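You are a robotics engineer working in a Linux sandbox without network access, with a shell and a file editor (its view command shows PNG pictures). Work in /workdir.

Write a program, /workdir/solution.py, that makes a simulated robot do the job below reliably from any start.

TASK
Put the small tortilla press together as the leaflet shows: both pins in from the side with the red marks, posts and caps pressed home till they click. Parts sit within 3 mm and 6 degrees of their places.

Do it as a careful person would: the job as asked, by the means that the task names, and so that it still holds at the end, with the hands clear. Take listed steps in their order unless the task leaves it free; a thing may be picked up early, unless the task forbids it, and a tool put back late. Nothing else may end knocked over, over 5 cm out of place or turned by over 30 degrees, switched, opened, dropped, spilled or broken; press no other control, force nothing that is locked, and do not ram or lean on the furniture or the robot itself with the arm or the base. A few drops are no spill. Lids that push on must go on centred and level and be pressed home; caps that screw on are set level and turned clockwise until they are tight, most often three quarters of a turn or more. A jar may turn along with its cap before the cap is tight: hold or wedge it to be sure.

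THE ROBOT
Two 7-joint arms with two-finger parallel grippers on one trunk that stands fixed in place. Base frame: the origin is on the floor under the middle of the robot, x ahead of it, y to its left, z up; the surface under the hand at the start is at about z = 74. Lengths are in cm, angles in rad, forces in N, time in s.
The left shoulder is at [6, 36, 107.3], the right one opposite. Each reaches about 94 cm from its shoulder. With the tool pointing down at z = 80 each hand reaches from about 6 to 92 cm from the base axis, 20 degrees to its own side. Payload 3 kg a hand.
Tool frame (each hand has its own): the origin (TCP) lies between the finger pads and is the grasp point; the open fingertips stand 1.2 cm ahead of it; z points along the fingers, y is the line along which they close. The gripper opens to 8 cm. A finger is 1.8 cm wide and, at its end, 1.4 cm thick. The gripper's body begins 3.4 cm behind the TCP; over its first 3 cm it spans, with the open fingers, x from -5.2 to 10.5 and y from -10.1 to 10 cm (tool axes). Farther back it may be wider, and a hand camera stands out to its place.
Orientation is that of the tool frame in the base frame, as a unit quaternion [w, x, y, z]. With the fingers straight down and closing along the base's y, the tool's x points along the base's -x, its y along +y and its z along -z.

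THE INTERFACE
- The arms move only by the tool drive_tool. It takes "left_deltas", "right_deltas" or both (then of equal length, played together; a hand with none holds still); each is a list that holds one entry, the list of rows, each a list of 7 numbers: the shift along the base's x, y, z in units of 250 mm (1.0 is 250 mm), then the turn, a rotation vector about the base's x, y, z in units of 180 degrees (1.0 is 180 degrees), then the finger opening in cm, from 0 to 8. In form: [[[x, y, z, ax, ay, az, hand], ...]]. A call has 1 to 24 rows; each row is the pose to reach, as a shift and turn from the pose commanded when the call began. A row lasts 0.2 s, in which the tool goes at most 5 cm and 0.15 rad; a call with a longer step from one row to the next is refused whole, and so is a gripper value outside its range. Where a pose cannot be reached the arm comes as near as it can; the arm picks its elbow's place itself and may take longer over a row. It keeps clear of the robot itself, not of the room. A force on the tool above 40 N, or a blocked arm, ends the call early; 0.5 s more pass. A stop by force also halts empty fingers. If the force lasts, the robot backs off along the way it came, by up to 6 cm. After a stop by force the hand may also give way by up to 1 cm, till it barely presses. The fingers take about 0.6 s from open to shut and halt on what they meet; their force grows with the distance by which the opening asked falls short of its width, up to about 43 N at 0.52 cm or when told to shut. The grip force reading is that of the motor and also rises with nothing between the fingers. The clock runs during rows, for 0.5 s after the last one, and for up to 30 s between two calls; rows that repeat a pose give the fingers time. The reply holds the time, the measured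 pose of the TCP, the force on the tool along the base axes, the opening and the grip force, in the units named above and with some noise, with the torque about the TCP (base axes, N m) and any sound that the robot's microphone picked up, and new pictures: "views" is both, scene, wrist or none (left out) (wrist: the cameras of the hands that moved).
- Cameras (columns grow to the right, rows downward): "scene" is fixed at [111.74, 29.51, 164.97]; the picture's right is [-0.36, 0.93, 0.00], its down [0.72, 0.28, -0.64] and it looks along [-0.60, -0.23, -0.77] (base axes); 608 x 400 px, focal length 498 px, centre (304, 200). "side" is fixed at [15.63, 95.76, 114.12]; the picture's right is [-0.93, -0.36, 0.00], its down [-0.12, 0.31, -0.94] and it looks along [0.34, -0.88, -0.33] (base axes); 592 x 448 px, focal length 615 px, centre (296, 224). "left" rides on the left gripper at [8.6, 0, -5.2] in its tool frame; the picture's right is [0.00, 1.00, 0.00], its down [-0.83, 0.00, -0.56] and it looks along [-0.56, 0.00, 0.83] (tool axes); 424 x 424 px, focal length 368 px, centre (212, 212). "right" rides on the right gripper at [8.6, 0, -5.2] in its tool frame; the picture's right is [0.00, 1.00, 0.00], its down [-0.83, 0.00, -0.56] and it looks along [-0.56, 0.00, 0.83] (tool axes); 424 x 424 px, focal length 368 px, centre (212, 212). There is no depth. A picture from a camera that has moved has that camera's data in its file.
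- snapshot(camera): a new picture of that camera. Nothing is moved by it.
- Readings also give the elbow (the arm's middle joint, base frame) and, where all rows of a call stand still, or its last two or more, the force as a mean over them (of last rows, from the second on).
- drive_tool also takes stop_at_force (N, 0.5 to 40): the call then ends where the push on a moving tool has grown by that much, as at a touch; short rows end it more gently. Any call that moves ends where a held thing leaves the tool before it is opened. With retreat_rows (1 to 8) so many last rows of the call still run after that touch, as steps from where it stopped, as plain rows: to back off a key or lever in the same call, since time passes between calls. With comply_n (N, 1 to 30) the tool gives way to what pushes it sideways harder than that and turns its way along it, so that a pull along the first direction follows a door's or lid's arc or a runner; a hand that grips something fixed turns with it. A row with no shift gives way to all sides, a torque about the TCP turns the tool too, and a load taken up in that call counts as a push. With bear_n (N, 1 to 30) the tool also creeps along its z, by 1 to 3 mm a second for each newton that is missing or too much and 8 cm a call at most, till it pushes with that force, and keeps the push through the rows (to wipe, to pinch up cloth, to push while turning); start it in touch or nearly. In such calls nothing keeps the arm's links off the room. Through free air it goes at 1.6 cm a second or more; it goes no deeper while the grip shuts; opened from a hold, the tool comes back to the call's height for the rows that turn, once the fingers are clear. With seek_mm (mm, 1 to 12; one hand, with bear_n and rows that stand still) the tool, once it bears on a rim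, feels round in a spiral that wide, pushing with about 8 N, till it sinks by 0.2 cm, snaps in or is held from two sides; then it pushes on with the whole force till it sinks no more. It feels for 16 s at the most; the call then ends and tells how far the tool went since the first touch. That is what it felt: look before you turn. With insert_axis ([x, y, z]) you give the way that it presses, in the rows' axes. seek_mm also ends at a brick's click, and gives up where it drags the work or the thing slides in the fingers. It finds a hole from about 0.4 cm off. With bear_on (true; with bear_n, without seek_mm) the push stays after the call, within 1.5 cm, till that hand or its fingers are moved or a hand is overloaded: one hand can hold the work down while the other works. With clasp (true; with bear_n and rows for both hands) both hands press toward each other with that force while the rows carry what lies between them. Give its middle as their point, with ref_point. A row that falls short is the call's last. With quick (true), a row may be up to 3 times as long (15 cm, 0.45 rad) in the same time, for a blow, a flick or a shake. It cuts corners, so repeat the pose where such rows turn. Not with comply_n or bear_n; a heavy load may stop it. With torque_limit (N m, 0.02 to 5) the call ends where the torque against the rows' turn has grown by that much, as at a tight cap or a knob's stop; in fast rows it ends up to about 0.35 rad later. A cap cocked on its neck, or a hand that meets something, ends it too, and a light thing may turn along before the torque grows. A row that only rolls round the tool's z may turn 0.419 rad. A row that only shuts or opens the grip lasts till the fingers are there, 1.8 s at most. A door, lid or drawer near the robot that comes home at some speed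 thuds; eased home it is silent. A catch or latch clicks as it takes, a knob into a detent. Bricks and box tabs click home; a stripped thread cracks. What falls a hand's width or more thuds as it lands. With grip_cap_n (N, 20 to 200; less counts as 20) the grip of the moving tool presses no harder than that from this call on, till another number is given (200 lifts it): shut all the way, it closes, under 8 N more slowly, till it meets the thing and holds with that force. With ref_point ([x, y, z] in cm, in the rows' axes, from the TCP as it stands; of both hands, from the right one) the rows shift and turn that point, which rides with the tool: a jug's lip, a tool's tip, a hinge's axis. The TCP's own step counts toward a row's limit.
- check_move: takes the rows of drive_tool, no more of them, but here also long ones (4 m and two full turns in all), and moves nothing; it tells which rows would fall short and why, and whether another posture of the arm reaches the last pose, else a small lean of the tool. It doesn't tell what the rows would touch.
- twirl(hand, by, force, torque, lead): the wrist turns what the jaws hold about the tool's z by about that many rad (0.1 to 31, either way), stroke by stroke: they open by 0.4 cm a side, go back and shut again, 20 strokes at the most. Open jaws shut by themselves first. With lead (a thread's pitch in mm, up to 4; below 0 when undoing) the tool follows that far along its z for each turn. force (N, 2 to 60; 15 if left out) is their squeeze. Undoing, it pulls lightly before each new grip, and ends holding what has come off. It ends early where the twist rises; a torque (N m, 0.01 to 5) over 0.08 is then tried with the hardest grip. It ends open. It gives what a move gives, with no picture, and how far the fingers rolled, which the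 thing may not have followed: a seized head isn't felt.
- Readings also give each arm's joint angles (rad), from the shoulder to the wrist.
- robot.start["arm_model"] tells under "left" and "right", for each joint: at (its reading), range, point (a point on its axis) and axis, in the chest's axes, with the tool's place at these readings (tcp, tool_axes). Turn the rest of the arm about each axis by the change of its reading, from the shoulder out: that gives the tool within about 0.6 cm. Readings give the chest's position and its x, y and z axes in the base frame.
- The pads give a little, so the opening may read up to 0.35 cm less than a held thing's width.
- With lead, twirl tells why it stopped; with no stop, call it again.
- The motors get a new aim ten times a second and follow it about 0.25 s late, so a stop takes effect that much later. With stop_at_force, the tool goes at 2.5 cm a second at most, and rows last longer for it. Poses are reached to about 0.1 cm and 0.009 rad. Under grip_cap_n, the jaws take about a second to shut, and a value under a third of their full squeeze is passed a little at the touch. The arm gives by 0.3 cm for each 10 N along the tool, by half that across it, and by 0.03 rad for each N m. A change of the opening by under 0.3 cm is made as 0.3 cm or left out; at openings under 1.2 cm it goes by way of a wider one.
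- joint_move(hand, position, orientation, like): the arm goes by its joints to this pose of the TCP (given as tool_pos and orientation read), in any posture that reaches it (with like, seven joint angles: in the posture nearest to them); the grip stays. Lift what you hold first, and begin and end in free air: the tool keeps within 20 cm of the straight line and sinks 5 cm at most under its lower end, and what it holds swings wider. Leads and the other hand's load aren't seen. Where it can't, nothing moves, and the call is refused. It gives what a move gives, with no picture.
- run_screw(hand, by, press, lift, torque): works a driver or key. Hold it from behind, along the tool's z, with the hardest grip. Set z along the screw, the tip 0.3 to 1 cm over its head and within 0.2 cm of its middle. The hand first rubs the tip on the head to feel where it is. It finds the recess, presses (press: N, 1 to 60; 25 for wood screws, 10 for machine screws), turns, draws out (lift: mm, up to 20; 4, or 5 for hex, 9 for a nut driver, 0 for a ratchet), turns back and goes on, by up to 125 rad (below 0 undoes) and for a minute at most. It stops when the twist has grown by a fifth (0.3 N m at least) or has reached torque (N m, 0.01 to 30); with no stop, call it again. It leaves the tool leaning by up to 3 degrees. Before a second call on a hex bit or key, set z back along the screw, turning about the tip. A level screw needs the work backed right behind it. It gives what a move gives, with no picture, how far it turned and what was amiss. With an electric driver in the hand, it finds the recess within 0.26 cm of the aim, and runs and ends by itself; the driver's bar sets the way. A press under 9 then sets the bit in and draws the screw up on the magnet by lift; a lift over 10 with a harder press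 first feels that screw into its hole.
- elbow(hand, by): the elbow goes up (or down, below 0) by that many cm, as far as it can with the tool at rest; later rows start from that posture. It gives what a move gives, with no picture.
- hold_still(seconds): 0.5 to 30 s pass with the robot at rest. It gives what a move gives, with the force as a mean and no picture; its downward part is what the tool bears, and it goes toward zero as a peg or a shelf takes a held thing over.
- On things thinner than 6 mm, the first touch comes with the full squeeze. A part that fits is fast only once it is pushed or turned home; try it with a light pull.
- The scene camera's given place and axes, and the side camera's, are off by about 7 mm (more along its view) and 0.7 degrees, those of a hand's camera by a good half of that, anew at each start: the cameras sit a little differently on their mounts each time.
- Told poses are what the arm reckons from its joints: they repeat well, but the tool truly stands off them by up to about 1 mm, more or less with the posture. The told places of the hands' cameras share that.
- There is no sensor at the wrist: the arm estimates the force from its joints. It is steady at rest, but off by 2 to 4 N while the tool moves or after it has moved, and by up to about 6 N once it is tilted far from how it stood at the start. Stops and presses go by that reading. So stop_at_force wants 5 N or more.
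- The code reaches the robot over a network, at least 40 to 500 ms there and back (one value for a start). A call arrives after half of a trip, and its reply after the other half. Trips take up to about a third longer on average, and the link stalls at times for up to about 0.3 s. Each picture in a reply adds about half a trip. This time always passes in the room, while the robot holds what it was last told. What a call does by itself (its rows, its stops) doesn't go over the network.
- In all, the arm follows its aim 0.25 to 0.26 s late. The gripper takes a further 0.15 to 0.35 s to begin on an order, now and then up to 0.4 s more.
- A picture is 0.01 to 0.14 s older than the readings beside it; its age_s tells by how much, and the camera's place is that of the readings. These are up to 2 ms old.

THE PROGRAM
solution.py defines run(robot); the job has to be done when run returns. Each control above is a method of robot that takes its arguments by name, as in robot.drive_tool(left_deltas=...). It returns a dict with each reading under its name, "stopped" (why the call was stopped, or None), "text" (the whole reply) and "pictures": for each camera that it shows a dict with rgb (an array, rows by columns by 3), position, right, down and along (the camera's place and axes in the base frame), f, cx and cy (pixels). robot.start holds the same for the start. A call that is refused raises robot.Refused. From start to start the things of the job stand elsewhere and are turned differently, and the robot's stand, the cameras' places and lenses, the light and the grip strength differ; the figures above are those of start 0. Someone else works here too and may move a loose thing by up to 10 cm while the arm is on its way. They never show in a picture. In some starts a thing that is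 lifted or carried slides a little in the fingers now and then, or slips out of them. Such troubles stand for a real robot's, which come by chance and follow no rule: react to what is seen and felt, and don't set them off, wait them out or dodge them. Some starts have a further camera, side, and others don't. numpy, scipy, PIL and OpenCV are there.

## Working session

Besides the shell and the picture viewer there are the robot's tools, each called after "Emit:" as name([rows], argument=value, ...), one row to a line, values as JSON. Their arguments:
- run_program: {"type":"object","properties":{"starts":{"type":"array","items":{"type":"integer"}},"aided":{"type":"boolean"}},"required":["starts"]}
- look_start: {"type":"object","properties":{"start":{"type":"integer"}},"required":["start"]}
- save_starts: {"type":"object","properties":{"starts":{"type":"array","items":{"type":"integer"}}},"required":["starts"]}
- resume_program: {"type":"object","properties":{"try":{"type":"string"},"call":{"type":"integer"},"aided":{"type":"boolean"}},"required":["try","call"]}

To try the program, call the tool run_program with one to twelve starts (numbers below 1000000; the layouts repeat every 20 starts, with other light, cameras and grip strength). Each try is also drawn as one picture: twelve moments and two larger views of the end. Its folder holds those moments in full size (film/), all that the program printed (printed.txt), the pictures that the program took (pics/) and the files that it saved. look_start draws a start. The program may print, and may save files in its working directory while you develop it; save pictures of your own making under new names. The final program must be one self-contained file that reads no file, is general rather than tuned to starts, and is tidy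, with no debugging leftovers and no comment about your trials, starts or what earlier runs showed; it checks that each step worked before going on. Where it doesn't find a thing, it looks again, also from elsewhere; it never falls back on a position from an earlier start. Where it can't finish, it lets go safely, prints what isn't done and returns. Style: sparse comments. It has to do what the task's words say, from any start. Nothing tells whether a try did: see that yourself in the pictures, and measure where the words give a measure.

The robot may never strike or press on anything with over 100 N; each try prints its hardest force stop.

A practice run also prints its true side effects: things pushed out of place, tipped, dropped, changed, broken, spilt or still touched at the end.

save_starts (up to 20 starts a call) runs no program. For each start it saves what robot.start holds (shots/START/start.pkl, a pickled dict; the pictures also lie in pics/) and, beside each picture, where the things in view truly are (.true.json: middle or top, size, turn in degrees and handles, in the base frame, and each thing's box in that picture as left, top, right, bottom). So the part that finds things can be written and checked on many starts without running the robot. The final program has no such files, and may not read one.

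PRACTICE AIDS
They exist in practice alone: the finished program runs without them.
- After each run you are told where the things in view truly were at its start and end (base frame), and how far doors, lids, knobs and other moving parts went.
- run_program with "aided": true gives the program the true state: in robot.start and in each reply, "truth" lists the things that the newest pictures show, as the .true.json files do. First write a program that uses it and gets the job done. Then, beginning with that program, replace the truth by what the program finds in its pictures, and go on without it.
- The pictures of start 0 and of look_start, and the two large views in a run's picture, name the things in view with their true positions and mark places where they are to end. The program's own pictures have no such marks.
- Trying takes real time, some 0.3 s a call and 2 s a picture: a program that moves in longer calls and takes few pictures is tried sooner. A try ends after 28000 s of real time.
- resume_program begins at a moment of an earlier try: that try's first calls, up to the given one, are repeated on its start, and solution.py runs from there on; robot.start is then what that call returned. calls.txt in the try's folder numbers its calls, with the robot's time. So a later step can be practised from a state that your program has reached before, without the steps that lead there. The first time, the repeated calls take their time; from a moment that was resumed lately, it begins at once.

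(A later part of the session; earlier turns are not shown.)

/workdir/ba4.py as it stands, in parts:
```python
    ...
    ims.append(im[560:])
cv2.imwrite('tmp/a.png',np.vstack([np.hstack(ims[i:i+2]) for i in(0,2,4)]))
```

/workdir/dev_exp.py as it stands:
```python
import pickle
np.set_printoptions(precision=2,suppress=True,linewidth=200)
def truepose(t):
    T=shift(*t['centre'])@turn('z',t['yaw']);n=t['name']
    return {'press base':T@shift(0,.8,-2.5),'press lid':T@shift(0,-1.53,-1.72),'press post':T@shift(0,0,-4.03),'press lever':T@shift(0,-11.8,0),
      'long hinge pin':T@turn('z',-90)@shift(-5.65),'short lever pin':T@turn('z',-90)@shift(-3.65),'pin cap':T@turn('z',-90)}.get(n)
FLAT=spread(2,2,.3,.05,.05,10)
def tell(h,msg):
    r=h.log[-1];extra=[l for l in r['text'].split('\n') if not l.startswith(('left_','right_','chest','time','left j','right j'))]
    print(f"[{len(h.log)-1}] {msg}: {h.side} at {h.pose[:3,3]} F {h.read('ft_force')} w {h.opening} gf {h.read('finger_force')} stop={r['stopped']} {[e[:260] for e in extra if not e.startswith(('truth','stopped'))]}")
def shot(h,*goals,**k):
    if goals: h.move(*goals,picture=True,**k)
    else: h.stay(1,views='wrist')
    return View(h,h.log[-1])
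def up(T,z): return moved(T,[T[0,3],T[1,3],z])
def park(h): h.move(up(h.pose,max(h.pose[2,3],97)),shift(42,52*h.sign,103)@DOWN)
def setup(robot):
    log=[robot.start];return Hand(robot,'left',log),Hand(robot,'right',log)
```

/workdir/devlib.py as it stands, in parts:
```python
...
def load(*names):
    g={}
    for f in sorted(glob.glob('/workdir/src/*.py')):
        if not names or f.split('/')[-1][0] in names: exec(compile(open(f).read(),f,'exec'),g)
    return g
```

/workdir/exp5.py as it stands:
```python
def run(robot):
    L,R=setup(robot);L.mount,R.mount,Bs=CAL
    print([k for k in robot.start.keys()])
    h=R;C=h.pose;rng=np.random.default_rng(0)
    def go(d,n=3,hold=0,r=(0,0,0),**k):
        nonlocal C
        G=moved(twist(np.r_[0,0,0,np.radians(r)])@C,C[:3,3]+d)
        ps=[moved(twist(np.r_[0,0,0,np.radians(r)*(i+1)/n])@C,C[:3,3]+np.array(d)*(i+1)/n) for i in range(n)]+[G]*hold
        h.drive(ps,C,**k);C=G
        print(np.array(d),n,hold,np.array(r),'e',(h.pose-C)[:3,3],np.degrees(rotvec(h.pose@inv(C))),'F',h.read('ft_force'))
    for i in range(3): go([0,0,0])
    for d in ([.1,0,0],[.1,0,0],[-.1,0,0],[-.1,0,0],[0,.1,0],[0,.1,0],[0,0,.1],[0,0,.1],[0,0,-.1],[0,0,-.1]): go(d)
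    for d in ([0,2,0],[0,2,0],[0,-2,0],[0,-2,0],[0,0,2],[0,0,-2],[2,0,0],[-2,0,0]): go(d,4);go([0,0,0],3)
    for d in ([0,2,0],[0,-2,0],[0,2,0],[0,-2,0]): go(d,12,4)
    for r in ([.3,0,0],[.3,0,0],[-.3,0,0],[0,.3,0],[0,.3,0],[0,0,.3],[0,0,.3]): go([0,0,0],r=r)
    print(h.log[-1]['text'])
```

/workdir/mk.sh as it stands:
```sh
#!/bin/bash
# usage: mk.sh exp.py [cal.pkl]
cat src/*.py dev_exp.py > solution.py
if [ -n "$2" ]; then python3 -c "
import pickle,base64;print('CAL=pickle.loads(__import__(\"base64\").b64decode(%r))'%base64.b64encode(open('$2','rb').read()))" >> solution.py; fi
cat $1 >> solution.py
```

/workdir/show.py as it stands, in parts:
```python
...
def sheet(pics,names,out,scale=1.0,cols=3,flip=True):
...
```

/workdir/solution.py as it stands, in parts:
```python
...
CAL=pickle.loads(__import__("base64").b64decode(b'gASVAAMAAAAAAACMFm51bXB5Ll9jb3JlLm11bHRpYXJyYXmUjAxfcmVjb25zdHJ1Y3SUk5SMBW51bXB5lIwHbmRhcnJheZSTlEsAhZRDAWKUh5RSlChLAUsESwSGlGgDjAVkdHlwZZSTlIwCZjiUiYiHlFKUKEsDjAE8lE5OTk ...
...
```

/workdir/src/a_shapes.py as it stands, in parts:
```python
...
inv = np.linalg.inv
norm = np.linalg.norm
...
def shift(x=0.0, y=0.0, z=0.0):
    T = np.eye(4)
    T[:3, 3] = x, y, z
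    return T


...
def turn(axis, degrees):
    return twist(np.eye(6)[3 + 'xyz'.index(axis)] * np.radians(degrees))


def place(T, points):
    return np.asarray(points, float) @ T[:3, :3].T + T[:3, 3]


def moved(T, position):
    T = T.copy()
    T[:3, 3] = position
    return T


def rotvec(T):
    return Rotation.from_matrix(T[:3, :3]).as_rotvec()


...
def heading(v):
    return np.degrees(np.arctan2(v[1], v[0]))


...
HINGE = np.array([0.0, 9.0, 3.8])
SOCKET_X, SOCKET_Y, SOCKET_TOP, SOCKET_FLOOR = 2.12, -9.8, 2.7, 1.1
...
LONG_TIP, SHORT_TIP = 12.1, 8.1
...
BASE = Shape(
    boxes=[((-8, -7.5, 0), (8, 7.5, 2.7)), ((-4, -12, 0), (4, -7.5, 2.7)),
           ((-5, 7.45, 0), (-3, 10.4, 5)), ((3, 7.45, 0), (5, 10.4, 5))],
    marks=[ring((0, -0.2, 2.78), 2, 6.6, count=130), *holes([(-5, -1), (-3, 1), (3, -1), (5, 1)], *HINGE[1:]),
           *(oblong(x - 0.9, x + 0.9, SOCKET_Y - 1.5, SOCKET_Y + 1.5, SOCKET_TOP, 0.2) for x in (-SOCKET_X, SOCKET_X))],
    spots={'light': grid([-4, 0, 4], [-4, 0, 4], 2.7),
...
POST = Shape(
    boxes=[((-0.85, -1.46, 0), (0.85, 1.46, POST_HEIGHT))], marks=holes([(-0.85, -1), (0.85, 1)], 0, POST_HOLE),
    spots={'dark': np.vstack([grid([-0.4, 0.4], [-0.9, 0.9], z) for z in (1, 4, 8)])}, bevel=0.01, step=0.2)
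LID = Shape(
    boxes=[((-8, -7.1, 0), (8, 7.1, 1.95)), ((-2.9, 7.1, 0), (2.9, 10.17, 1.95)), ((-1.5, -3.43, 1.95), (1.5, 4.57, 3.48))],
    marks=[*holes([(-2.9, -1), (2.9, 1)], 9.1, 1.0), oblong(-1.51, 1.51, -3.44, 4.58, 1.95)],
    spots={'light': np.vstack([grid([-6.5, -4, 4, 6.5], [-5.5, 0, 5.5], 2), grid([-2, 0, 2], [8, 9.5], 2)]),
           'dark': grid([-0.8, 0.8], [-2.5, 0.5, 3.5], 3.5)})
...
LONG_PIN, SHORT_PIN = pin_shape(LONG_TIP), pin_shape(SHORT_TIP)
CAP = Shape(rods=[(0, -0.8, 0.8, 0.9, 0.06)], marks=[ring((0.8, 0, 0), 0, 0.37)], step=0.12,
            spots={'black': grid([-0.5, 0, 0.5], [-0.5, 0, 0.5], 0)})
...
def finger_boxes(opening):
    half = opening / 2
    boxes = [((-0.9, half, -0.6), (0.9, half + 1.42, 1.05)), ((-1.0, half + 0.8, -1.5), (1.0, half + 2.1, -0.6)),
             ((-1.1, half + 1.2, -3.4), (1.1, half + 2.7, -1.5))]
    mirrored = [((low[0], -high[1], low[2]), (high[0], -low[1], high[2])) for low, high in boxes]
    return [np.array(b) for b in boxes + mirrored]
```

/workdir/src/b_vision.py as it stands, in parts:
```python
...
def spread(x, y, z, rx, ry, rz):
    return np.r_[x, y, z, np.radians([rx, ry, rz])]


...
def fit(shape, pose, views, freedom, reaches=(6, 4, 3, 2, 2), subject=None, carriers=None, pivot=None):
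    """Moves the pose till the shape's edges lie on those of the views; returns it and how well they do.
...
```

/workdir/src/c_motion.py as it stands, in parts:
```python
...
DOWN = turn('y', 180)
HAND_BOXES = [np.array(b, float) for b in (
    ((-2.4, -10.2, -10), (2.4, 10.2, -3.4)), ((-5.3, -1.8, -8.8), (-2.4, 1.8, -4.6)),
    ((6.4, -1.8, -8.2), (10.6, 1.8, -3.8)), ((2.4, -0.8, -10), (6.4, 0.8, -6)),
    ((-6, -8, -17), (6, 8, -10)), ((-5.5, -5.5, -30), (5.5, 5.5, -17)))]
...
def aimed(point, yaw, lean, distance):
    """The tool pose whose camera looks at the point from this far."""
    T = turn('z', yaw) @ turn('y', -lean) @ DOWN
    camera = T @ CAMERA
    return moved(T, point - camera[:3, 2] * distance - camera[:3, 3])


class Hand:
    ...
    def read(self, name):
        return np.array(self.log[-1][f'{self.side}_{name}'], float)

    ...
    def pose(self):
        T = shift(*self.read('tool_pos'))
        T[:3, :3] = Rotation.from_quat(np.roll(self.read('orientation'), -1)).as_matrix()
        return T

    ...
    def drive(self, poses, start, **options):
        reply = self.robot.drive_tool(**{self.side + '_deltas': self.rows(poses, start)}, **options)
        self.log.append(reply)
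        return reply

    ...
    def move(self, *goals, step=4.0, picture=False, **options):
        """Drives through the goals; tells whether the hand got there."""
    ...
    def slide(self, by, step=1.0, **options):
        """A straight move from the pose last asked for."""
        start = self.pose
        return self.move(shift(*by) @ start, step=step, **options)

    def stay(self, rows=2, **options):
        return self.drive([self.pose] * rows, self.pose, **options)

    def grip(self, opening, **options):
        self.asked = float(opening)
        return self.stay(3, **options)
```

View /workdir/runs/005_start0/film/11_148s.png

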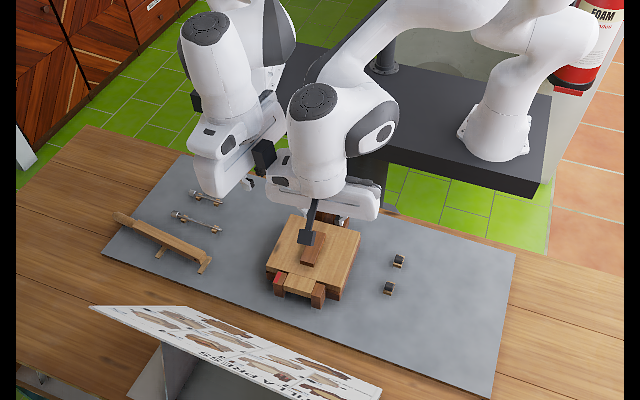

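```bash
cd /workdir && python3 - <<'EOF'
s=open('exp5.py').read()
s=s.replace("    print([k for k in robot.start.keys()])\n","    R.move(shift(0,-15,3)@R.pose);L.slide([0,0,12],3);park(L);R.move(shift(57,-10,90)@turn('z',90)@DOWN)\n").replace("    print(h.log[-1]['text'])\n","")
open('exp5.py','w').write(s)
EOF
./mk.sh exp5.py runs/005_start0/cal.pkl
```

```text
(no output)
```

Emit:
resume_program(try="runs/005_start0", call=68)

```text
start 0: the program ran to its end; ended at 212 s after 45 calls; force stops 2, the hardest at 40 N; side effects: none; picture: runs/007_start0/film.png
truly, at the start (base frame, cm): press base middle [56.8, 6.2, 77.7], turned -88.0 degrees; press lid middle [59.5, 43.2, 76.9], turned 111.0 degrees; press lever middle [64.7, -28.3, 76.8], turned 171.0 degrees; long hinge pin middle [57.9, -22.3, 76.2], turned 179.0 degrees; short lever pin middle [50.9, -23.9, 76.2], turned 179.0 degrees; press post middle [45.5, 18.1, 79.2], turned -91.0 degrees; press post middle [45.1, -9.9, 79.2], turned -91.0 degrees; pin cap middle [58.7, 22.9, 76.4], turned -1.0 degrees; pin cap middle [51.7, 23.0, 76.4], turned -1.0 degrees; grey work board middle [56.3, 3.9, 75.1], turned -91.0 degrees; tortilla press leaflet middle [87.0, 6.0, 87.3], turned -92.0 degrees
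truly, at the end (base frame, cm): press base middle [56.9, 6.2, 77.7], turned -88.0 degrees; press lid middle [59.1, 6.2, 79.7], turned -88.0 degrees; press lever middle [64.7, -28.3, 76.8], turned 171.0 degrees; long hinge pin middle [57.9, -22.3, 76.2], turned 179.0 degrees; short lever pin middle [50.9, -23.9, 76.2], turned 179.0 degrees; press post middle [47.8, 8.0, 80.3], turned -89.0 degrees; press post middle [47.9, 3.8, 80.3], turned -88.0 degrees; pin cap middle [58.7, 22.9, 76.4], turned -1.0 degrees; pin cap middle [51.7, 23.0, 76.4], turned -1.0 degrees; grey work board middle [56.3, 3.9, 75.1], turned -91.0 degrees; tortilla press leaflet middle [87.0, 6.0, 87.3], turned -92.0 degrees
.6  1.4]
[0.  0.1 0. ] 3 0 [0 0 0] e [-0.01  0.08 -0.02] [ 0. -0.  0.] F [ 1.1 -0.1  1.9]
[0.  0.  0.1] 3 0 [0 0 0] e [-0.02  0.03 -0.02] [ 0. -0.  0.] F [0.6 0.2 1.6]
[0.  0.  0.1] 3 0 [0 0 0] e [-0.03  0.05 -0.01] [ 0. -0.  0.] F [0.6 0.1 0.5]
[ 0.   0.  -0.1] 3 0 [0 0 0] e [-0.03  0.03 -0.03] [ 0. -0.  0.] F [0.2 0.8 0.4]
[ 0.   0.  -0.1] 3 0 [0 0 0] e [ 0.02  0.05 -0.05] [ 0. -0.  0.] F [-0.6  0.4 -0.2]
[0 2 0] 4 0 [0 0 0] e [ 0.03  0.   -0.06] [ 0. -0.  0.] F [0.6 1.2 0.4]
[0 0 0] 3 0 [0 0 0] e [ 0.03  0.01 -0.05] [ 0. -0.  0.] F [0.6 1.2 0.3]
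[0 2 0] 4 0 [0 0 0] e [-0.02 -0.01 -0.1 ] [ 0. -0.  0.] F [0.  0.4 0.1]
[0 0 0] 3 0 [0 0 0] e [ 0.   -0.03 -0.09] [ 0.08 -0.08  0.  ] F [-0.1  0.5  0.2]
[ 0 -2  0] 4 0 [0 0 0] e [-0.02  0.02 -0.03] [ 0. -0.  0.] F [0.5 1.4 1.5]
[0 0 0] 3 0 [0 0 0] e [-0.01  0.01 -0.07] [ 0. -0.  0.] F [0.  1.3 1.6]
[ 0 -2  0] 4 0 [0 0 0] e [ 0.01  0.01 -0.04] [ 0. -0.  0.] F [0.8 1.5 0.8]
[0 0 0] 3 0 [0 0 0] e [ 0.    0.04 -0.04] [ 0. -0.  0.] F [1.  1.5 0.6]
[0 0 2] 4 0 [0 0 0] e [ 0.   -0.01 -0.07] [ 0. -0.  0.] F [1.2 1.8 0.4]
[0 0 0] 3 0 [0 0 0] e [-0.01  0.   -0.08] [ 0. -0.  0.] F [1.  1.9 0.5]
[ 0  0 -2] 4 0 [0 0 0] e [-0.02  0.06 -0.04] [ 0. -0.  0.] F [0.5 0.7 0.5]
[0 0 0] 3 0 [0 0 0] e [-0.01  0.05 -0.01] [ 0. -0.  0.] F [0.4 0.7 0.5]
[2 0 0] 4 0 [0 0 0] e [-0.05 -0.03 -0.03] [ 0. -0.  0.] F [-0.4 -0.3  0.8]
[0 0 0] 3 0 [0 0 0] e [ 0.05  0.03 -0.04] [ 0. -0.  0.] F [ 0.  -0.2  1.3]
[-2  0  0] 4 0 [0 0 0] e [ 0.01  0.05 -0.09] [ 0.08 -0.08  0.  ] F [1.1 0.2 0.8]
[0 0 0] 3 0 [0 0 0] e [ 0.03  0.04 -0.1 ] [ 0. -0.  0.] F [1.  0.1 1. ]
[0 2 0] 12 4 [0 0 0] e [-0.02 -0.02 -0.03] [ 0. -0.  0.] F [0.  1.2 0.4]
[ 0 -2  0] 12 4 [0 0 0] e [ 0.03  0.07 -0.06] [ 0. -0.  0.] F [-0.1  1.   0.8]
[0 2 0] 12 4 [0 0 0] e [-0.02  0.03 -0.07] [ 0. -0.  0.] F [1.6 0.8 0.8]
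[ 0 -2  0] 12 4 [0 0 0] e [ 0.04  0.03 -0.06] [ 0. -0.  0.] F [ 0.4 -0.2  0.6]
[0 0 0] 3 0 [0.3 0.  0. ] e [ 0.05  0.01 -0.07] [0.19 0.16 0.  ] F [ 0.4  1.3 -0.1]
[0 0 0] 3 0 [0.3 0.  0. ] e [ 0.05  0.01 -0.07] [-0.11  0.16  0.  ] F [ 0.3  1.3 -0.1]
[0 0 0] 3 0 [-0.3  0.   0. ] e [ 0.05  0.01 -0.07] [0.19 0.16 0.  ] F [ 0.5  1.4 -0.2]
[0 0 0] 3 0 [0.  0.3 0. ] e [ 0.05  0.01 -0.07] [ 0.19 -0.14 -0.  ] F [ 0.5  1.4 -0.1]
[0 0 0] 3 0 [0.  0.3 0. ] e [ 0.03  0.01 -0.06] [ 0.11 -0.03 -0.08] F [-0.1  1.6  0.8]
[0 0 0] 3 0 [0.  0.  0.3] e [ 0.04  0.01 -0.05] [-0.05 -0.03  0.19] F [0.1 0.6 1.1]
[0 0 0] 3 0 [0.  0.  0.3] e [ 0.04  0.01 -0.06] [-0.05 -0.03 -0.11] F [0.2 0.7 1.2]
```

```bash
cd /workdir && head -24 runs/007_start0/printed.txt | cut -c1-250
```

```text
[0 0 0] 3 0 [0 0 0] e [-0.02  0.02 -0.03] [ 0. -0.  0.] F [-0.2  1.  -0.1]
[0 0 0] 3 0 [0 0 0] e [-0.02  0.02 -0.03] [ 0. -0.  0.] F [-0.2  0.9  0. ]
[0 0 0] 3 0 [0 0 0] e [-0.02  0.02 -0.03] [ 0. -0.  0.] F [-0.3  1.1 -0.2]
[0.1 0.  0. ] 3 0 [0 0 0] e [-0.02  0.05 -0.01] [ 0. -0.  0.] F [-0.2  1.4  0.4]
[0.1 0.  0. ] 3 0 [0 0 0] e [-0.   -0.01 -0.02] [ 0. -0.  0.] F [-0.5  0.7  0.8]
[-0.1  0.   0. ] 3 0 [0 0 0] e [ 0.   -0.03 -0.03] [ 0. -0.  0.] F [-0.2  1.2  0.6]
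[-0.1  0.   0. ] 3 0 [0 0 0] e [-0.03  0.03 -0.03] [ 0. -0.  0.] F [0.2 0.5 1.6]
[0.  0.1 0. ] 3 0 [0 0 0] e [ 0.02  0.05 -0.01] [ 0. -0.  0.] F [-0.1 -0.6  1.4]
[0.  0.1 0. ] 3 0 [0 0 0] e [-0.01  0.08 -0.02] [ 0. -0.  0.] F [ 1.1 -0.1  1.9]
[0.  0.  0.1] 3 0 [0 0 0] e [-0.02  0.03 -0.02] [ 0. -0.  0.] F [0.6 0.2 1.6]
[0.  0.  0.1] 3 0 [0 0 0] e [-0.03  0.05 -0.01] [ 0. -0.  0.] F [0.6 0.1 0.5]
[ 0.   0.  -0.1] 3 0 [0 0 0] e [-0.03  0.03 -0.03] [ 0. -0.  0.] F [0.2 0.8 0.4]
[ 0.   0.  -0.1] 3 0 [0 0 0] e [ 0.02  0.05 -0.05] [ 0. -0.  0.] F [-0.6  0.4 -0.2]
[0 2 0] 4 0 [0 0 0] e [ 0.03  0.   -0.06] [ 0. -0.  0.] F [0.6 1.2 0.4]
[0 0 0] 3 0 [0 0 0] e [ 0.03  0.01 -0.05] [ 0. -0.  0.] F [0.6 1.2 0.3]
[0 2 0] 4 0 [0 0 0] e [-0.02 -0.01 -0.1 ] [ 0. -0.  0.] F [0.  0.4 0.1]
[0 0 0] 3 0 [0 0 0] e [ 0.   -0.03 -0.09] [ 0.08 -0.08  0.  ] F [-0.1  0.5  0.2]
[ 0 -2  0] 4 0 [0 0 0] e [-0.02  0.02 -0.03] [ 0. -0.  0.] F [0.5 1.4 1.5]
[0 0 0] 3 0 [0 0 0] e [-0.01  0.01 -0.07] [ 0. -0.  0.] F [0.  1.3 1.6]
[ 0 -2  0] 4 0 [0 0 0] e [ 0.01  0.01 -0.04] [ 0. -0.  0.] F [0.8 1.5 0.8]
[0 0 0] 3 0 [0 0 0] e [ 0.    0.04 -0.04] [ 0. -0.  0.] F [1.  1.5 0.6]
[0 0 2] 4 0 [0 0 0] e [ 0.   -0.01 -0.07] [ 0. -0.  0.] F [1.2 1.8 0.4]
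[0 0 0] 3 0 [0 0 0] e [-0.01  0.   -0.08] [ 0. -0.  0.] F [1.  1.9 0.5]
[ 0  0 -2] 4 0 [0 0 0] e [-0.02  0.06 -0.04] [ 0. -0.  0.] F [0.5 0.7 0.5]
```

```bash
cd /workdir && cat >> dev_exp.py <<'EOF'
def nudge(h,by,step=0.5,hold=0,**k):
    C=h.pose;n=int(norm(by)/step)+1
    return h.drive([shift(*(np.array(by)*(i+1)/n))@C for i in range(n)]+[shift(*by)@C]*hold,C,**k)
def rel(B,T): return np.r_[(inv(B)@T)[:3,3],np.degrees(rotvec(inv(B)@T))]
def body(h): return (h,HAND_BOXES+finger_boxes(h.opening),h.pose)
EOF
cat > exp6.py <<'EOF'
def run(robot):
    L,R=setup(robot);L.mount,R.mount,Bs=CAL
    R.move(shift(0,-15,3)@R.pose);L.slide([0,0,12],3);park(L)
    B=Bs['right'];P=shift(57.9,-22.3,76.2)@turn('z',89)@shift(-5.65)
    def blocks(B): return [('lid',LID.cores,B@shift(0,-.1,2.8))]+[('post',POST.cores,B@shift(s*SOCKET_X,SOCKET_Y,SOCKET_FLOOR)) for s in(-1,1)]
    def look(h,*g):
        v=shot(h,*g);v.blockers+=blocks(B)+[body(L if h is R else R)];return v
    LEVEL=spread(2,2,.03,.05,.05,10)
    vs=[look(R,aimed(place(B,[3,5,3]),y,l,22)) for y,l in((90,0),(20,-5))]
    for v in vs: b,q=fit(BASE,B,[v],LEVEL);print('base',q,rel(B,b))
    b,q=fit(BASE,B,vs,FLAT);print('base free',q,rel(B,b));B=b
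    D,q=fit(LID,B@shift(0,-.1,2.8),vs,spread(.5,.5,.5,2,2,2),subject='lid');print('lid',q,rel(B,D))
    R.asked=3.5
    G=shift(z=0.5)@DOWN@turn('z',180)@turn('z',180)
    vs=[look(R,aimed(place(P,[5,0,0]),90,-25,22)),look(R,shift(z=8)@P@G)]
    for v in vs: p,q=fit(LONG_PIN,P,[v],LEVEL);print('pin',q,rel(P,p))
    P,q=fit(LONG_PIN,P,vs,spread(2,2,.1,.01,.3,10));print('pin',q,P[:3,3])
    R.move(shift(z=2)@P@G);nudge(R,(P@G)[:3,3]-R.pose[:3,3]);tell(R,'at pin');R.grip(0);tell(R,'grip')
    H=inv(R.pose)@P;H[1,3]=0;print('H',rel(DOWN,H))
    nudge(R,[0,0,8],1.5)
    goal=B@shift(5.8,*HINGE[1:])@turn('z',180)
    hover=goal@shift(-11.3-1.5)@inv(H);v=look(R,up(hover,85),hover);tell(R,'hover')
    H2,q=fit(LONG_PIN,H,[v],spread(.3,.05,.3,.01,3,1),carriers=[v.tool],pivot=moved(np.eye(4),H[:3,3]));print('own',q,rel(H,H2),'tip',place(inv(B)@v.tool@H2,[LONG_TIP,0,0]),'dead',place(inv(B)@v.tool@H,[LONG_TIP,0,0]))
    ws=[]
    for at,y,l,d in(((4,9,3.8),-90,0,21),((2,9,3.8),-35,15,24)):
        w=look(L,aimed(place(B,at),y,l,d));ws.append(w);tell(L,'watch')
    for w in ws: b,q=fit(BASE,Bs['left'],[w],LEVEL);print('L base',q,rel(B,b))
    b,q=fit(BASE,Bs['left'],ws,FLAT);print('L base',q,rel(B,b))
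    for w in ws: w.blockers[-1]=(R,finger_boxes(1.8),R.pose)
    p,q=fit(LONG_PIN,b@inv(B)@v.tool@H,ws,spread(.3,.3,.3,2,2,2));tip=place(inv(b)@p,[LONG_TIP,0,0]);print('L pin',q,'head',rel(b,p@turn('z',180)),'tip',tip)
    pickle.dump((B,b,H,p),open('pin.pkl','wb'))
    park(L)
    nudge(R,B[:3,:3]@([5.4,9,3.8]-tip));R.stay(3);tell(R,'before')
    for k in range(9):
        nudge(R,B[:3,:3]@[-.9,0,0],0.15,hold=3,stop_at_force=8);print('  tip',place(inv(B)@R.pose@H,[LONG_TIP,0,0]),'F',R.read('ft_force'),R.log[-1]['stopped'])
    R.grip(3);nudge(R,[0,0,4],1);v=look(R)
    R.grip(0);T=B@shift(9+.8+.9+.8,9.3,3.8+.5)@turn('z',180)@DOWN
    R.move(shift(z=4)@T,T)
    for k in range(5):
        nudge(R,B[:3,:3]@[-.85,0,0],0.15,hold=3,stop_at_force=6);print('  push',rel(B,R.pose)[:3],'F',R.read('ft_force'),R.log[-1]['stopped'])
    nudge(R,B[:3,:3]@[1,0,0]);nudge(R,[0,0,8],2);v=look(R)
EOF
./mk.sh exp6.py runs/005_start0/cal.pkl
```

```text
(no output)
```

Emit:
resume_program(try="runs/005_start0", call=68)

```text
start 0: the program ran to its end; ended at 226 s after 40 calls; force stops 0; side effects: none; picture: runs/008_start0/film.png
truly, at the start (base frame, cm): press base middle [56.8, 6.2, 77.7], turned -88.0 degrees; press lid middle [59.5, 43.2, 76.9], turned 111.0 degrees; press lever middle [64.7, -28.3, 76.8], turned 171.0 degrees; long hinge pin middle [57.9, -22.3, 76.2], turned 179.0 degrees; short lever pin middle [50.9, -23.9, 76.2], turned 179.0 degrees; press post middle [45.5, 18.1, 79.2], turned -91.0 degrees; press post middle [45.1, -9.9, 79.2], turned -91.0 degrees; pin cap middle [58.7, 22.9, 76.4], turned -1.0 degrees; pin cap middle [51.7, 23.0, 76.4], turned -1.0 degrees; grey work board middle [56.3, 3.9, 75.1], turned -91.0 degrees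; tortilla press leaflet middle [87.0, 6.0, 87.3], turned -92.0 degrees
truly, at the end (base frame, cm): press base middle [56.9, 6.2, 77.7], turned -88.0 degrees; press lid middle [59.1, 6.2, 79.7], turned -88.0 degrees; press lever middle [64.7, -28.3, 76.8], turned 171.0 degrees; long hinge pin middle [66.7, 6.3, 79.0], turned -178.0 degrees; short lever pin middle [50.9, -23.9, 76.2], turned 179.0 degrees; press post middle [47.8, 8.0, 80.3], turned -89.0 degrees; press post middle [48.0, 3.8, 80.3], turned -88.0 degrees; pin cap middle [58.7, 22.9, 76.4], turned -1.0 degrees; pin cap middle [51.7, 23.0, 76.4], turned -1.0 degrees; grey work board middle [56.3, 3.9, 75.1], turned -91.0 degrees; tortilla press leaflet middle [87.0, 6.0, 87.3], turned -92.0 degrees
base 0.8486352284345454 [-0.04  0.05 -0.   -0.    0.01  0.13]
base 0.7240901561122409 [-0.05  0.05 -0.01 -0.   -0.    0.07]
base free 0.8106988225906513 [-0.05  0.06 -0.03 -0.    0.01  0.15]
lid 0.6545268094831853 [ 0.1  -0.13  2.88  0.36 -0.65  0.52]
pin 0.6475642064594374 [ 0.08 -0.06 -0.    0.    0.   -0.37]
pin 0.46460802105587123 [ 0.11 -0.1  -0.    0.   -0.    0.1 ]
pin 0.570667572265286 [ 57.87 -27.87  76.22]
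[10] at pin: right at [ 57.91 -27.9   76.73] F [0.1 0.3 1.5] w 3.51 gf 0.1 stop=None ['stops so far: 2, the hardest at 40 N']
[11] grip: right at [ 57.92 -27.91  76.72] F [0.2 0.1 1.5] w 1.68 gf 42.6 stop=None ['stops so far: 2, the hardest at 40 N']
H [ 0.04  0.   -0.5   0.24 -0.08 -0.11]
[13] hover: right at [ 67.31 -12.07  79.56] F [0.1 0.5 0.3] w 1.68 gf 42.8 stop=None ['stops so far: 2, the hardest at 40 N']
own 0.6615618560233711 [ 0.06 -0.03  0.01  0.01 -4.29  0.92] tip [6.42 8.87 4.65] dead [6.45 9.04 3.74]
[14] watch: left at [66.87  5.7  91.33] F [-0.1  0.2 -0.8] w 4.47 gf 0.0 stop=None ['stops so far: 2, the hardest at 40 N']
[15] watch: left at [59.75  9.38 92.15] F [0.8 1.6 0.4] w 4.47 gf 0.0 stop=None ['stops so far: 2, the hardest at 40 N']
L base 0.7237323493502783 [ 0.   -0.03 -0.04 -0.01 -0.01 -0.08]
L base 0.6852119671442648 [ 0.04 -0.08 -0.04 -0.01 -0.01 -0.06]
L base 0.6883246393613395 [ 0.05 -0.03 -0.1  -0.   -0.01 -0.12]
L pin 0.6291145690943581 head [18.59  9.1   3.85 -0.07 -0.51  0.77] tip [6.49 8.94 3.74]
[18] before: right at [ 67.29 -11.02  79.69] F [ 1.2 -0.7 -0.6] w 1.68 gf 43.1 stop=None ['stops so far: 2, the hardest at 40 N']
  tip [4.49 9.04 3.79] F [0.8 0.2 0. ] None
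  tip [3.63 9.07 3.78] F [-0.4  0.8  0.7] None
  tip [2.69 9.08 3.82] F [ 0.6 -0.6 -0.4] None
  tip [1.78 9.07 3.81] F [0.4 1.1 0.1] None
  tip [0.95 9.09 3.83] F [-0.3  1.1  0.7] None
  tip [0.04 9.07 3.84] F [-0.5  0.   0.6] None
  tip [-0.93  9.01  3.79] F [ 0.9 -0.1  0.2] None
  tip [-1.86  9.05  3.83] F [-1.1  0.9 -1. ] None
  tip [-2.71  9.04  3.83] F [-0.1  1.3  0.3] None
  push [10.6   9.29  4.3 ] F [1.1 0.8 1.4] None
  push [9.8  9.31 4.33] F [ 1.4  0.6 -0.6] None
  push [8.9  9.3  4.32] F [1.1 2.  0.8] None
  push [8.11 9.29 4.37] F [-0.4  0.4  0.8] None
  push [7.5  9.32 4.31] F [-0.9 -0.1  0.9] stopped in row 7 (right hand): the force on the tool changed by as much as was asked; the commanded pose now lies on the row's line, as far along as the tool got
```

```bash
cd /workdir && head -22 runs/008_start0/printed.txt | cut -c1-200; ls runs/008_start0/pics/*.png
```

```text
base 0.8486352284345454 [-0.04  0.05 -0.   -0.    0.01  0.13]
base 0.7240901561122409 [-0.05  0.05 -0.01 -0.   -0.    0.07]
base free 0.8106988225906513 [-0.05  0.06 -0.03 -0.    0.01  0.15]
lid 0.6545268094831853 [ 0.1  -0.13  2.88  0.36 -0.65  0.52]
pin 0.6475642064594374 [ 0.08 -0.06 -0.    0.    0.   -0.37]
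pin 0.46460802105587123 [ 0.11 -0.1  -0.    0.   -0.    0.1 ]
pin 0.570667572265286 [ 57.87 -27.87  76.22]
[10] at pin: right at [ 57.91 -27.9   76.73] F [0.1 0.3 1.5] w 3.51 gf 0.1 stop=None ['stops so far: 2, the hardest at 40 N']
[11] grip: right at [ 57.92 -27.91  76.72] F [0.2 0.1 1.5] w 1.68 gf 42.6 stop=None ['stops so far: 2, the hardest at 40 N']
H [ 0.04  0.   -0.5   0.24 -0.08 -0.11]
[13] hover: right at [ 67.31 -12.07  79.56] F [0.1 0.5 0.3] w 1.68 gf 42.8 stop=None ['stops so far: 2, the hardest at 40 N']
own 0.6615618560233711 [ 0.06 -0.03  0.01  0.01 -4.29  0.92] tip [6.42 8.87 4.65] dead [6.45 9.04 3.74]
[14] watch: left at [66.87  5.7  91.33] F [-0.1  0.2 -0.8] w 4.47 gf 0.0 stop=None ['stops so far: 2, the hardest at 40 N']
[15] watch: left at [59.75  9.38 92.15] F [0.8 1.6 0.4] w 4.47 gf 0.0 stop=None ['stops so far: 2, the hardest at 40 N']
L base 0.7237323493502783 [ 0.   -0.03 -0.04 -0.01 -0.01 -0.08]
L base 0.6852119671442648 [ 0.04 -0.08 -0.04 -0.01 -0.01 -0.06]
L base 0.6883246393613395 [ 0.05 -0.03 -0.1  -0.   -0.01 -0.12]
L pin 0.6291145690943581 head [18.59  9.1   3.85 -0.07 -0.51  0.77] tip [6.49 8.94 3.74]
[18] before: right at [ 67.29 -11.02  79.69] F [ 1.2 -0.7 -0.6] w 1.68 gf 43.1 stop=None ['stops so far: 2, the hardest at 40 N']
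  tip [4.49 9.04 3.79] F [0.8 0.2 0. ] None
  tip [3.63 9.07 3.78] F [-0.4  0.8  0.7] None
  tip [2.69 9.08 3.82] F [ 0.6 -0.6 -0.4] None
runs/008_start0/pics/097_right.png
runs/008_start0/pics/098_right.png
runs/008_start0/pics/099_right.png
runs/008_start0/pics/101_right.png
runs/008_start0/pics/106_right.png
runs/008_start0/pics/108_left.png
runs/008_start0/pics/109_left.png
runs/008_start0/pics/127_right.png
runs/008_start0/pics/139_right.png
```

```bash
cd /workdir && python3 -c "
import pickle
L,R,Bs=pickle.load(open('runs/005_start0/cal.pkl','rb'));B,b,H,p=pickle.load(open('runs/008_start0/pin.pkl','rb'))
pickle.dump((L,R,{'left':b,'right':B}),open('tmp/cal2.pkl','wb'))"
cat > exp7.py <<'EOF'
def run(robot):
    L,R=setup(robot);L.mount,R.mount,Bs=CAL
    R.asked=0;R.move(shift(-3,-14,8)@R.pose)
    B=Bs['left'];C=shift(58.7,22.9,76.4)@turn('z',-91)
    def blocks(B): return [('lid',LID.cores,B@shift(0,-.1,2.8))]+[('post',POST.cores,B@shift(s*SOCKET_X,SOCKET_Y,SOCKET_FLOOR)) for s in(-1,1)]
    def look(h,*g):
        v=shot(h,*g);v.blockers+=blocks(B)+[body(L if h is R else R)];return v
    LEVEL=spread(2,2,.03,.05,.05,10)
    L.asked=2.6;G=shift(z=1.0)@DOWN@turn('z',0)
    vs=[look(L,aimed(C[:3,3],-30,-10,16)),look(L,shift(z=4)@C@G)]
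    for v in vs: c,q=fit(CAP,C,[v],LEVEL);print('cap',q,rel(C,c))
    C,q=fit(CAP,C,vs,spread(2,2,.3,.01,.3,10));print('cap',q,C[:3,3],heading(C[:3,0]))
    L.move(shift(z=0.6)@C@G);nudge(L,[0,0,-1.2],0.06,stop_at_force=5);tell(L,'wall');print('TCP over axis',L.pose[2,3]-76.4)
    nudge(L,[0,0,0.05]);tell(L,'lifted');L.grip(0);tell(L,'grip');H=inv(L.pose)@C;H[1,3]=0;print('H',rel(DOWN,H))
    nudge(L,[0,0,8],1.5);v=look(L)
    H2,q=fit(CAP,H,[v],spread(.3,.05,.3,5,.01,1),carriers=[v.tool],pivot=moved(np.eye(4),H[:3,3]));print('own',q,rel(H,H2))
    goal=B@shift(-5.8,*HINGE[1:])
    v=look(L,goal@shift(-3.5,0,3)@inv(H))
    b,q=fit(BASE,B,[v],LEVEL);print('base',q,rel(B,b))
    for th in(0,15,25,33):
        T=goal@shift(-1.6)@turn('x',-th)@inv(H)
        L.move(shift(z=2)@T);nudge(L,T[:3,3]+[0,0,1.5]-L.pose[:3,3]);nudge(L,[0,0,-1.9],0.08,stop_at_force=5)
        print(th,'cap at',rel(B,L.pose@H),L.read('ft_force'),bool(L.log[-1]['stopped']));v=look(L)
        nudge(L,[0,0,2])
EOF
./mk.sh exp7.py tmp/cal2.pkl; wc -l runs/008_start0/calls.txt
```

```text
108 runs/008_start0/calls.txt
```

Emit:
resume_program(try="runs/008_start0", call=108)

```text
start 0: the program ran to its end; ended at 284 s after 30 calls; force stops 0; side effects: none; picture: runs/009_start0/film.png
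truly, at the start (base frame, cm): press base middle [56.8, 6.2, 77.7], turned -88.0 degrees; press lid middle [59.5, 43.2, 76.9], turned 111.0 degrees; press lever middle [64.7, -28.3, 76.8], turned 171.0 degrees; long hinge pin middle [57.9, -22.3, 76.2], turned 179.0 degrees; short lever pin middle [50.9, -23.9, 76.2], turned 179.0 degrees; press post middle [45.5, 18.1, 79.2], turned -91.0 degrees; press post middle [45.1, -9.9, 79.2], turned -91.0 degrees; pin cap middle [58.7, 22.9, 76.4], turned -1.0 degrees; pin cap middle [51.7, 23.0, 76.4], turned -1.0 degrees; grey work board middle [56.3, 3.9, 75.1], turned -91.0 degrees; tortilla press leaflet middle [87.0, 6.0, 87.3], turned -92.0 degrees
truly, at the end (base frame, cm): press base middle [56.9, 6.2, 77.7], turned -88.0 degrees; press lid middle [59.1, 6.2, 79.7], turned -88.0 degrees; press lever middle [64.7, -28.3, 76.8], turned 171.0 degrees; long hinge pin middle [66.7, 6.3, 79.0], turned -178.0 degrees; short lever pin middle [50.9, -23.9, 76.2], turned 179.0 degrees; press post middle [47.8, 8.0, 80.3], turned -89.0 degrees; press post middle [48.0, 3.8, 80.3], turned -88.0 degrees; pin cap middle [58.2, 16.1, 76.1], turned -24.0 degrees; pin cap middle [51.7, 23.0, 76.4], turned -1.0 degrees; grey work board middle [56.3, 3.9, 75.1], turned -91.0 degrees; tortilla press leaflet middle [87.0, 6.0, 87.3], turned -92.0 degrees
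cap 0.493606987164544 [-0.03 -0.02 -0.   -0.   -0.   -1.72]
cap 0.2393779214817538 [-0.3  -0.09  0.01 -0.   -0.   -3.59]
cap 0.2905280742846937 [58.6  22.99 76.62] -95.33577276560683
[5] wall: left at [58.63 23.01 77.45] F [ 0.7 -0.1  0. ] w 2.58 gf 0.0 stop=stopped in row 19 (left hand): the force on the tool changed by as much as was asked; the commanded pose now lies on the row's line, as far along as the tool got ['stops so far: 2, the hardest at 40 N']
TCP over axis 1.0499999999999972
[6] lifted: left at [58.64 23.01 77.45] F [ 0.9 -0.1 -0.2] w 2.58 gf 0.1 stop=None ['stops so far: 2, the hardest at 40 N']
[7] grip: left at [58.64 23.01 77.45] F [0.5 0.4 0.3] w 0.0 gf 33.8 stop=None ['stops so far: 2, the hardest at 40 N']
H [ 0.03  0.   -0.83  0.16  0.01 -0.07]
own 0.07730908651665301 [-0. -0.  0. -0.  0.  0.]
base 0.8118447404124156 [ 0.13  0.02 -0.   -0.01  0.    0.3 ]
0 cap at [-7.37  8.94  3.34 -0.04  0.13  0.31] [-0.5  0.2 -0.2] False
15 cap at [ -7.41   9.01   3.46 -14.91  -0.08  -0.32] [0.7 0.  0.6] False
25 cap at [ -7.42   9.03   3.47 -24.96   0.05   0.19] [-1.4 -0.2 -0.2] False
33 cap at [ -7.38   9.06   3.41 -33.08   0.07  -0.35] [-0.7  0.8  0.6] False
```

```bash
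cd /workdir && cat > sheet.py <<'EOF'
import sys,glob,cv2,numpy as np
# sheet.py dir scale cols [pattern or numbers...]
d,scale,cols=sys.argv[1],float(sys.argv[2]),int(sys.argv[3])
fs=sorted(glob.glob(d+'/pics/*_left.png')+glob.glob(d+'/pics/*_right.png'))
sel=sys.argv[4:]
if sel and sel[0].startswith('-'): fs=fs[int(sel[0]):]
elif sel: fs=[f for f in fs if str(int(f.split('/')[-1].split('_')[0])) in sel]
ims=[]
for f in fs:
    im=cv2.resize(cv2.imread(f)[::-1,::-1],None,fx=scale,fy=scale,interpolation=cv2.INTER_CUBIC if scale>=1 else cv2.INTER_AREA).copy()
    cv2.putText(im,f.split('/')[-1][:-4],(5,15),0,0.5,(0,255,255),1);ims.append(im)
while len(ims)%cols: ims.append(np.zeros_like(ims[0]))
cv2.imwrite('tmp/a.png',np.vstack([np.hstack(ims[i:i+cols]) for i in range(0,len(ims),cols)]))
EOF
python3 sheet.py runs/009_start0 1 3; cat runs/009_start0/calls.txt | sed -n 108,120p
```

```text
108 226.4 s drive_tool
109 228.1 s drive_tool
110 230.8 s drive_tool
111 233.7 s drive_tool
112 234.6 s drive_tool
113 239.0 s drive_tool
114 239.8 s drive_tool
115 241.3 s drive_tool
116 243.1 s drive_tool
117 243.9 s drive_tool
118 245.4 s drive_tool
119 246.3 s drive_tool
120 247.2 s drive_tool
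```

View /workdir/tmp/a.png

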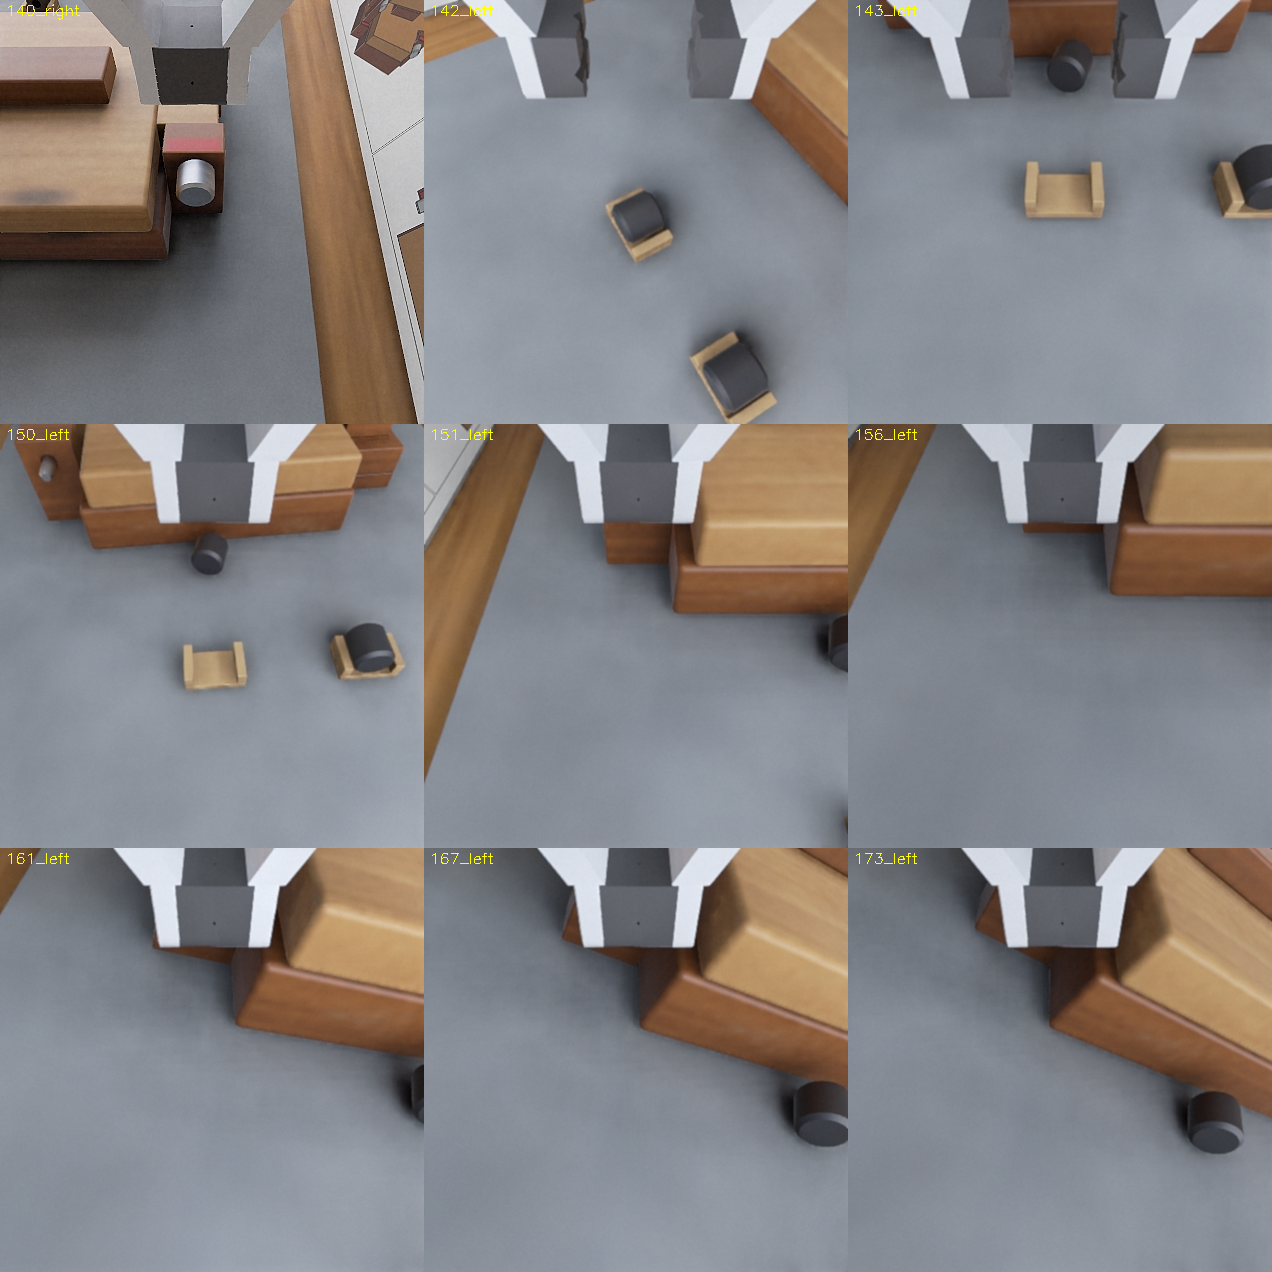

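```bash
cd /workdir && sed -i 's/C=shift(58.7,22.9,76.4)/C=shift(51.7,23.0,76.4)/; s/L.move(shift(z=0.6)@C@G);nudge(L,\[0,0,-1.2\],0.06,stop_at_force=5)/C[2,3]=76.4;L.move(shift(z=0.6)@C@G);nudge(L,[0,0,-1.2],0.06,stop_at_force=5)/' exp7.py && sed -i 's/^    R.asked=0;R.move.*$/    nudge(L,[0,0,9],2)/' exp7.py && ./mk.sh exp7.py tmp/cal2.pkl
```

```text
(no output)
```

Emit:
resume_program(try="runs/009_start0", call=111)

```text
start 0: the program ran to its end; ended at 285 s after 30 calls; force stops 0; side effects: tp pivot cap is still touched; picture: runs/010_start0/film.png
truly, at the start (base frame, cm): press base middle [56.8, 6.2, 77.7], turned -88.0 degrees; press lid middle [59.5, 43.2, 76.9], turned 111.0 degrees; press lever middle [64.7, -28.3, 76.8], turned 171.0 degrees; long hinge pin middle [57.9, -22.3, 76.2], turned 179.0 degrees; short lever pin middle [50.9, -23.9, 76.2], turned 179.0 degrees; press post middle [45.5, 18.1, 79.2], turned -91.0 degrees; press post middle [45.1, -9.9, 79.2], turned -91.0 degrees; pin cap middle [58.7, 22.9, 76.4], turned -1.0 degrees; pin cap middle [51.7, 23.0, 76.4], turned -1.0 degrees; grey work board middle [56.3, 3.9, 75.1], turned -91.0 degrees; tortilla press leaflet middle [87.0, 6.0, 87.3], turned -92.0 degrees
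truly, at the end (base frame, cm): press base middle [56.9, 6.2, 77.7], turned -88.0 degrees; press lid middle [59.1, 6.2, 79.7], turned -88.0 degrees; press lever middle [64.7, -28.3, 76.8], turned 171.0 degrees; long hinge pin middle [66.7, 6.3, 79.0], turned -178.0 degrees; short lever pin middle [50.9, -23.9, 76.2], turned 179.0 degrees; press post middle [47.8, 8.0, 80.3], turned -89.0 degrees; press post middle [48.0, 3.8, 80.3], turned -88.0 degrees; pin cap middle [58.2, 16.1, 76.1], turned -24.0 degrees; pin cap middle [66.6, 13.8, 80.6], turned 1.0 degrees; grey work board middle [56.3, 3.9, 75.1], turned -91.0 degrees; tortilla press leaflet middle [87.0, 6.0, 87.3], turned -92.0 degrees
cap 0.46707347631196305 [-0.01 -0.02 -0.   -0.   -0.   -1.46]
cap 0.5199467521746397 [ 0.06 -0.03 -0.01 -0.    0.    0.52]
cap 0.4724253825851747 [51.67 22.99 76.4 ] -90.73352794458441
[5] wall: left at [51.66 23.01 77.42] F [0.1 1.5 0.6] w 2.58 gf 0.0 stop=stopped in row 13 (left hand): the force on the tool changed by as much as was asked; the commanded pose now lies on the row's line, as far along as the tool got ['stops so far: 2, the hardest at 40 N']
TCP over axis 1.019999999999996
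[6] lifted: left at [51.66 23.01 77.42] F [0.2 1.7 0.7] w 2.58 gf 0.1 stop=None ['stops so far: 2, the hardest at 40 N']
[7] grip: left at [51.68 23.   77.46] F [ 0.1  1.2 -0.2] w 1.65 gf 42.7 stop=None ['stops so far: 2, the hardest at 40 N']
H [ 0.01  0.   -1.06  0.08 -0.08  0.16]
own 0.5355664147327737 [ 0.13 -0.   -0.05 -0.   -0.   -0.04]
base 0.5466985106604887 [ 0.14  0.04 -0.02 -0.01 -0.    0.51]
0 cap at [-7.4   8.96  4.98  0.21  0.2   0.05] [-0.4  0.8 -0.4] True
15 cap at [ -7.47   9.03   4.39 -15.15   0.03   0.4 ] [0.1 0.7 0. ] True
25 cap at [ -7.29   9.03   3.35 -24.94  -0.07   0.02] [-1.  -0.1  0. ] False
33 cap at [ -7.4    9.07   3.41 -33.     0.21  -0.27] [-1.8 -0.2 -0.2] False
```

```bash
cd /workdir && python3 sheet.py runs/010_start0 0.8 4 -8
```

```text
(no output)
```

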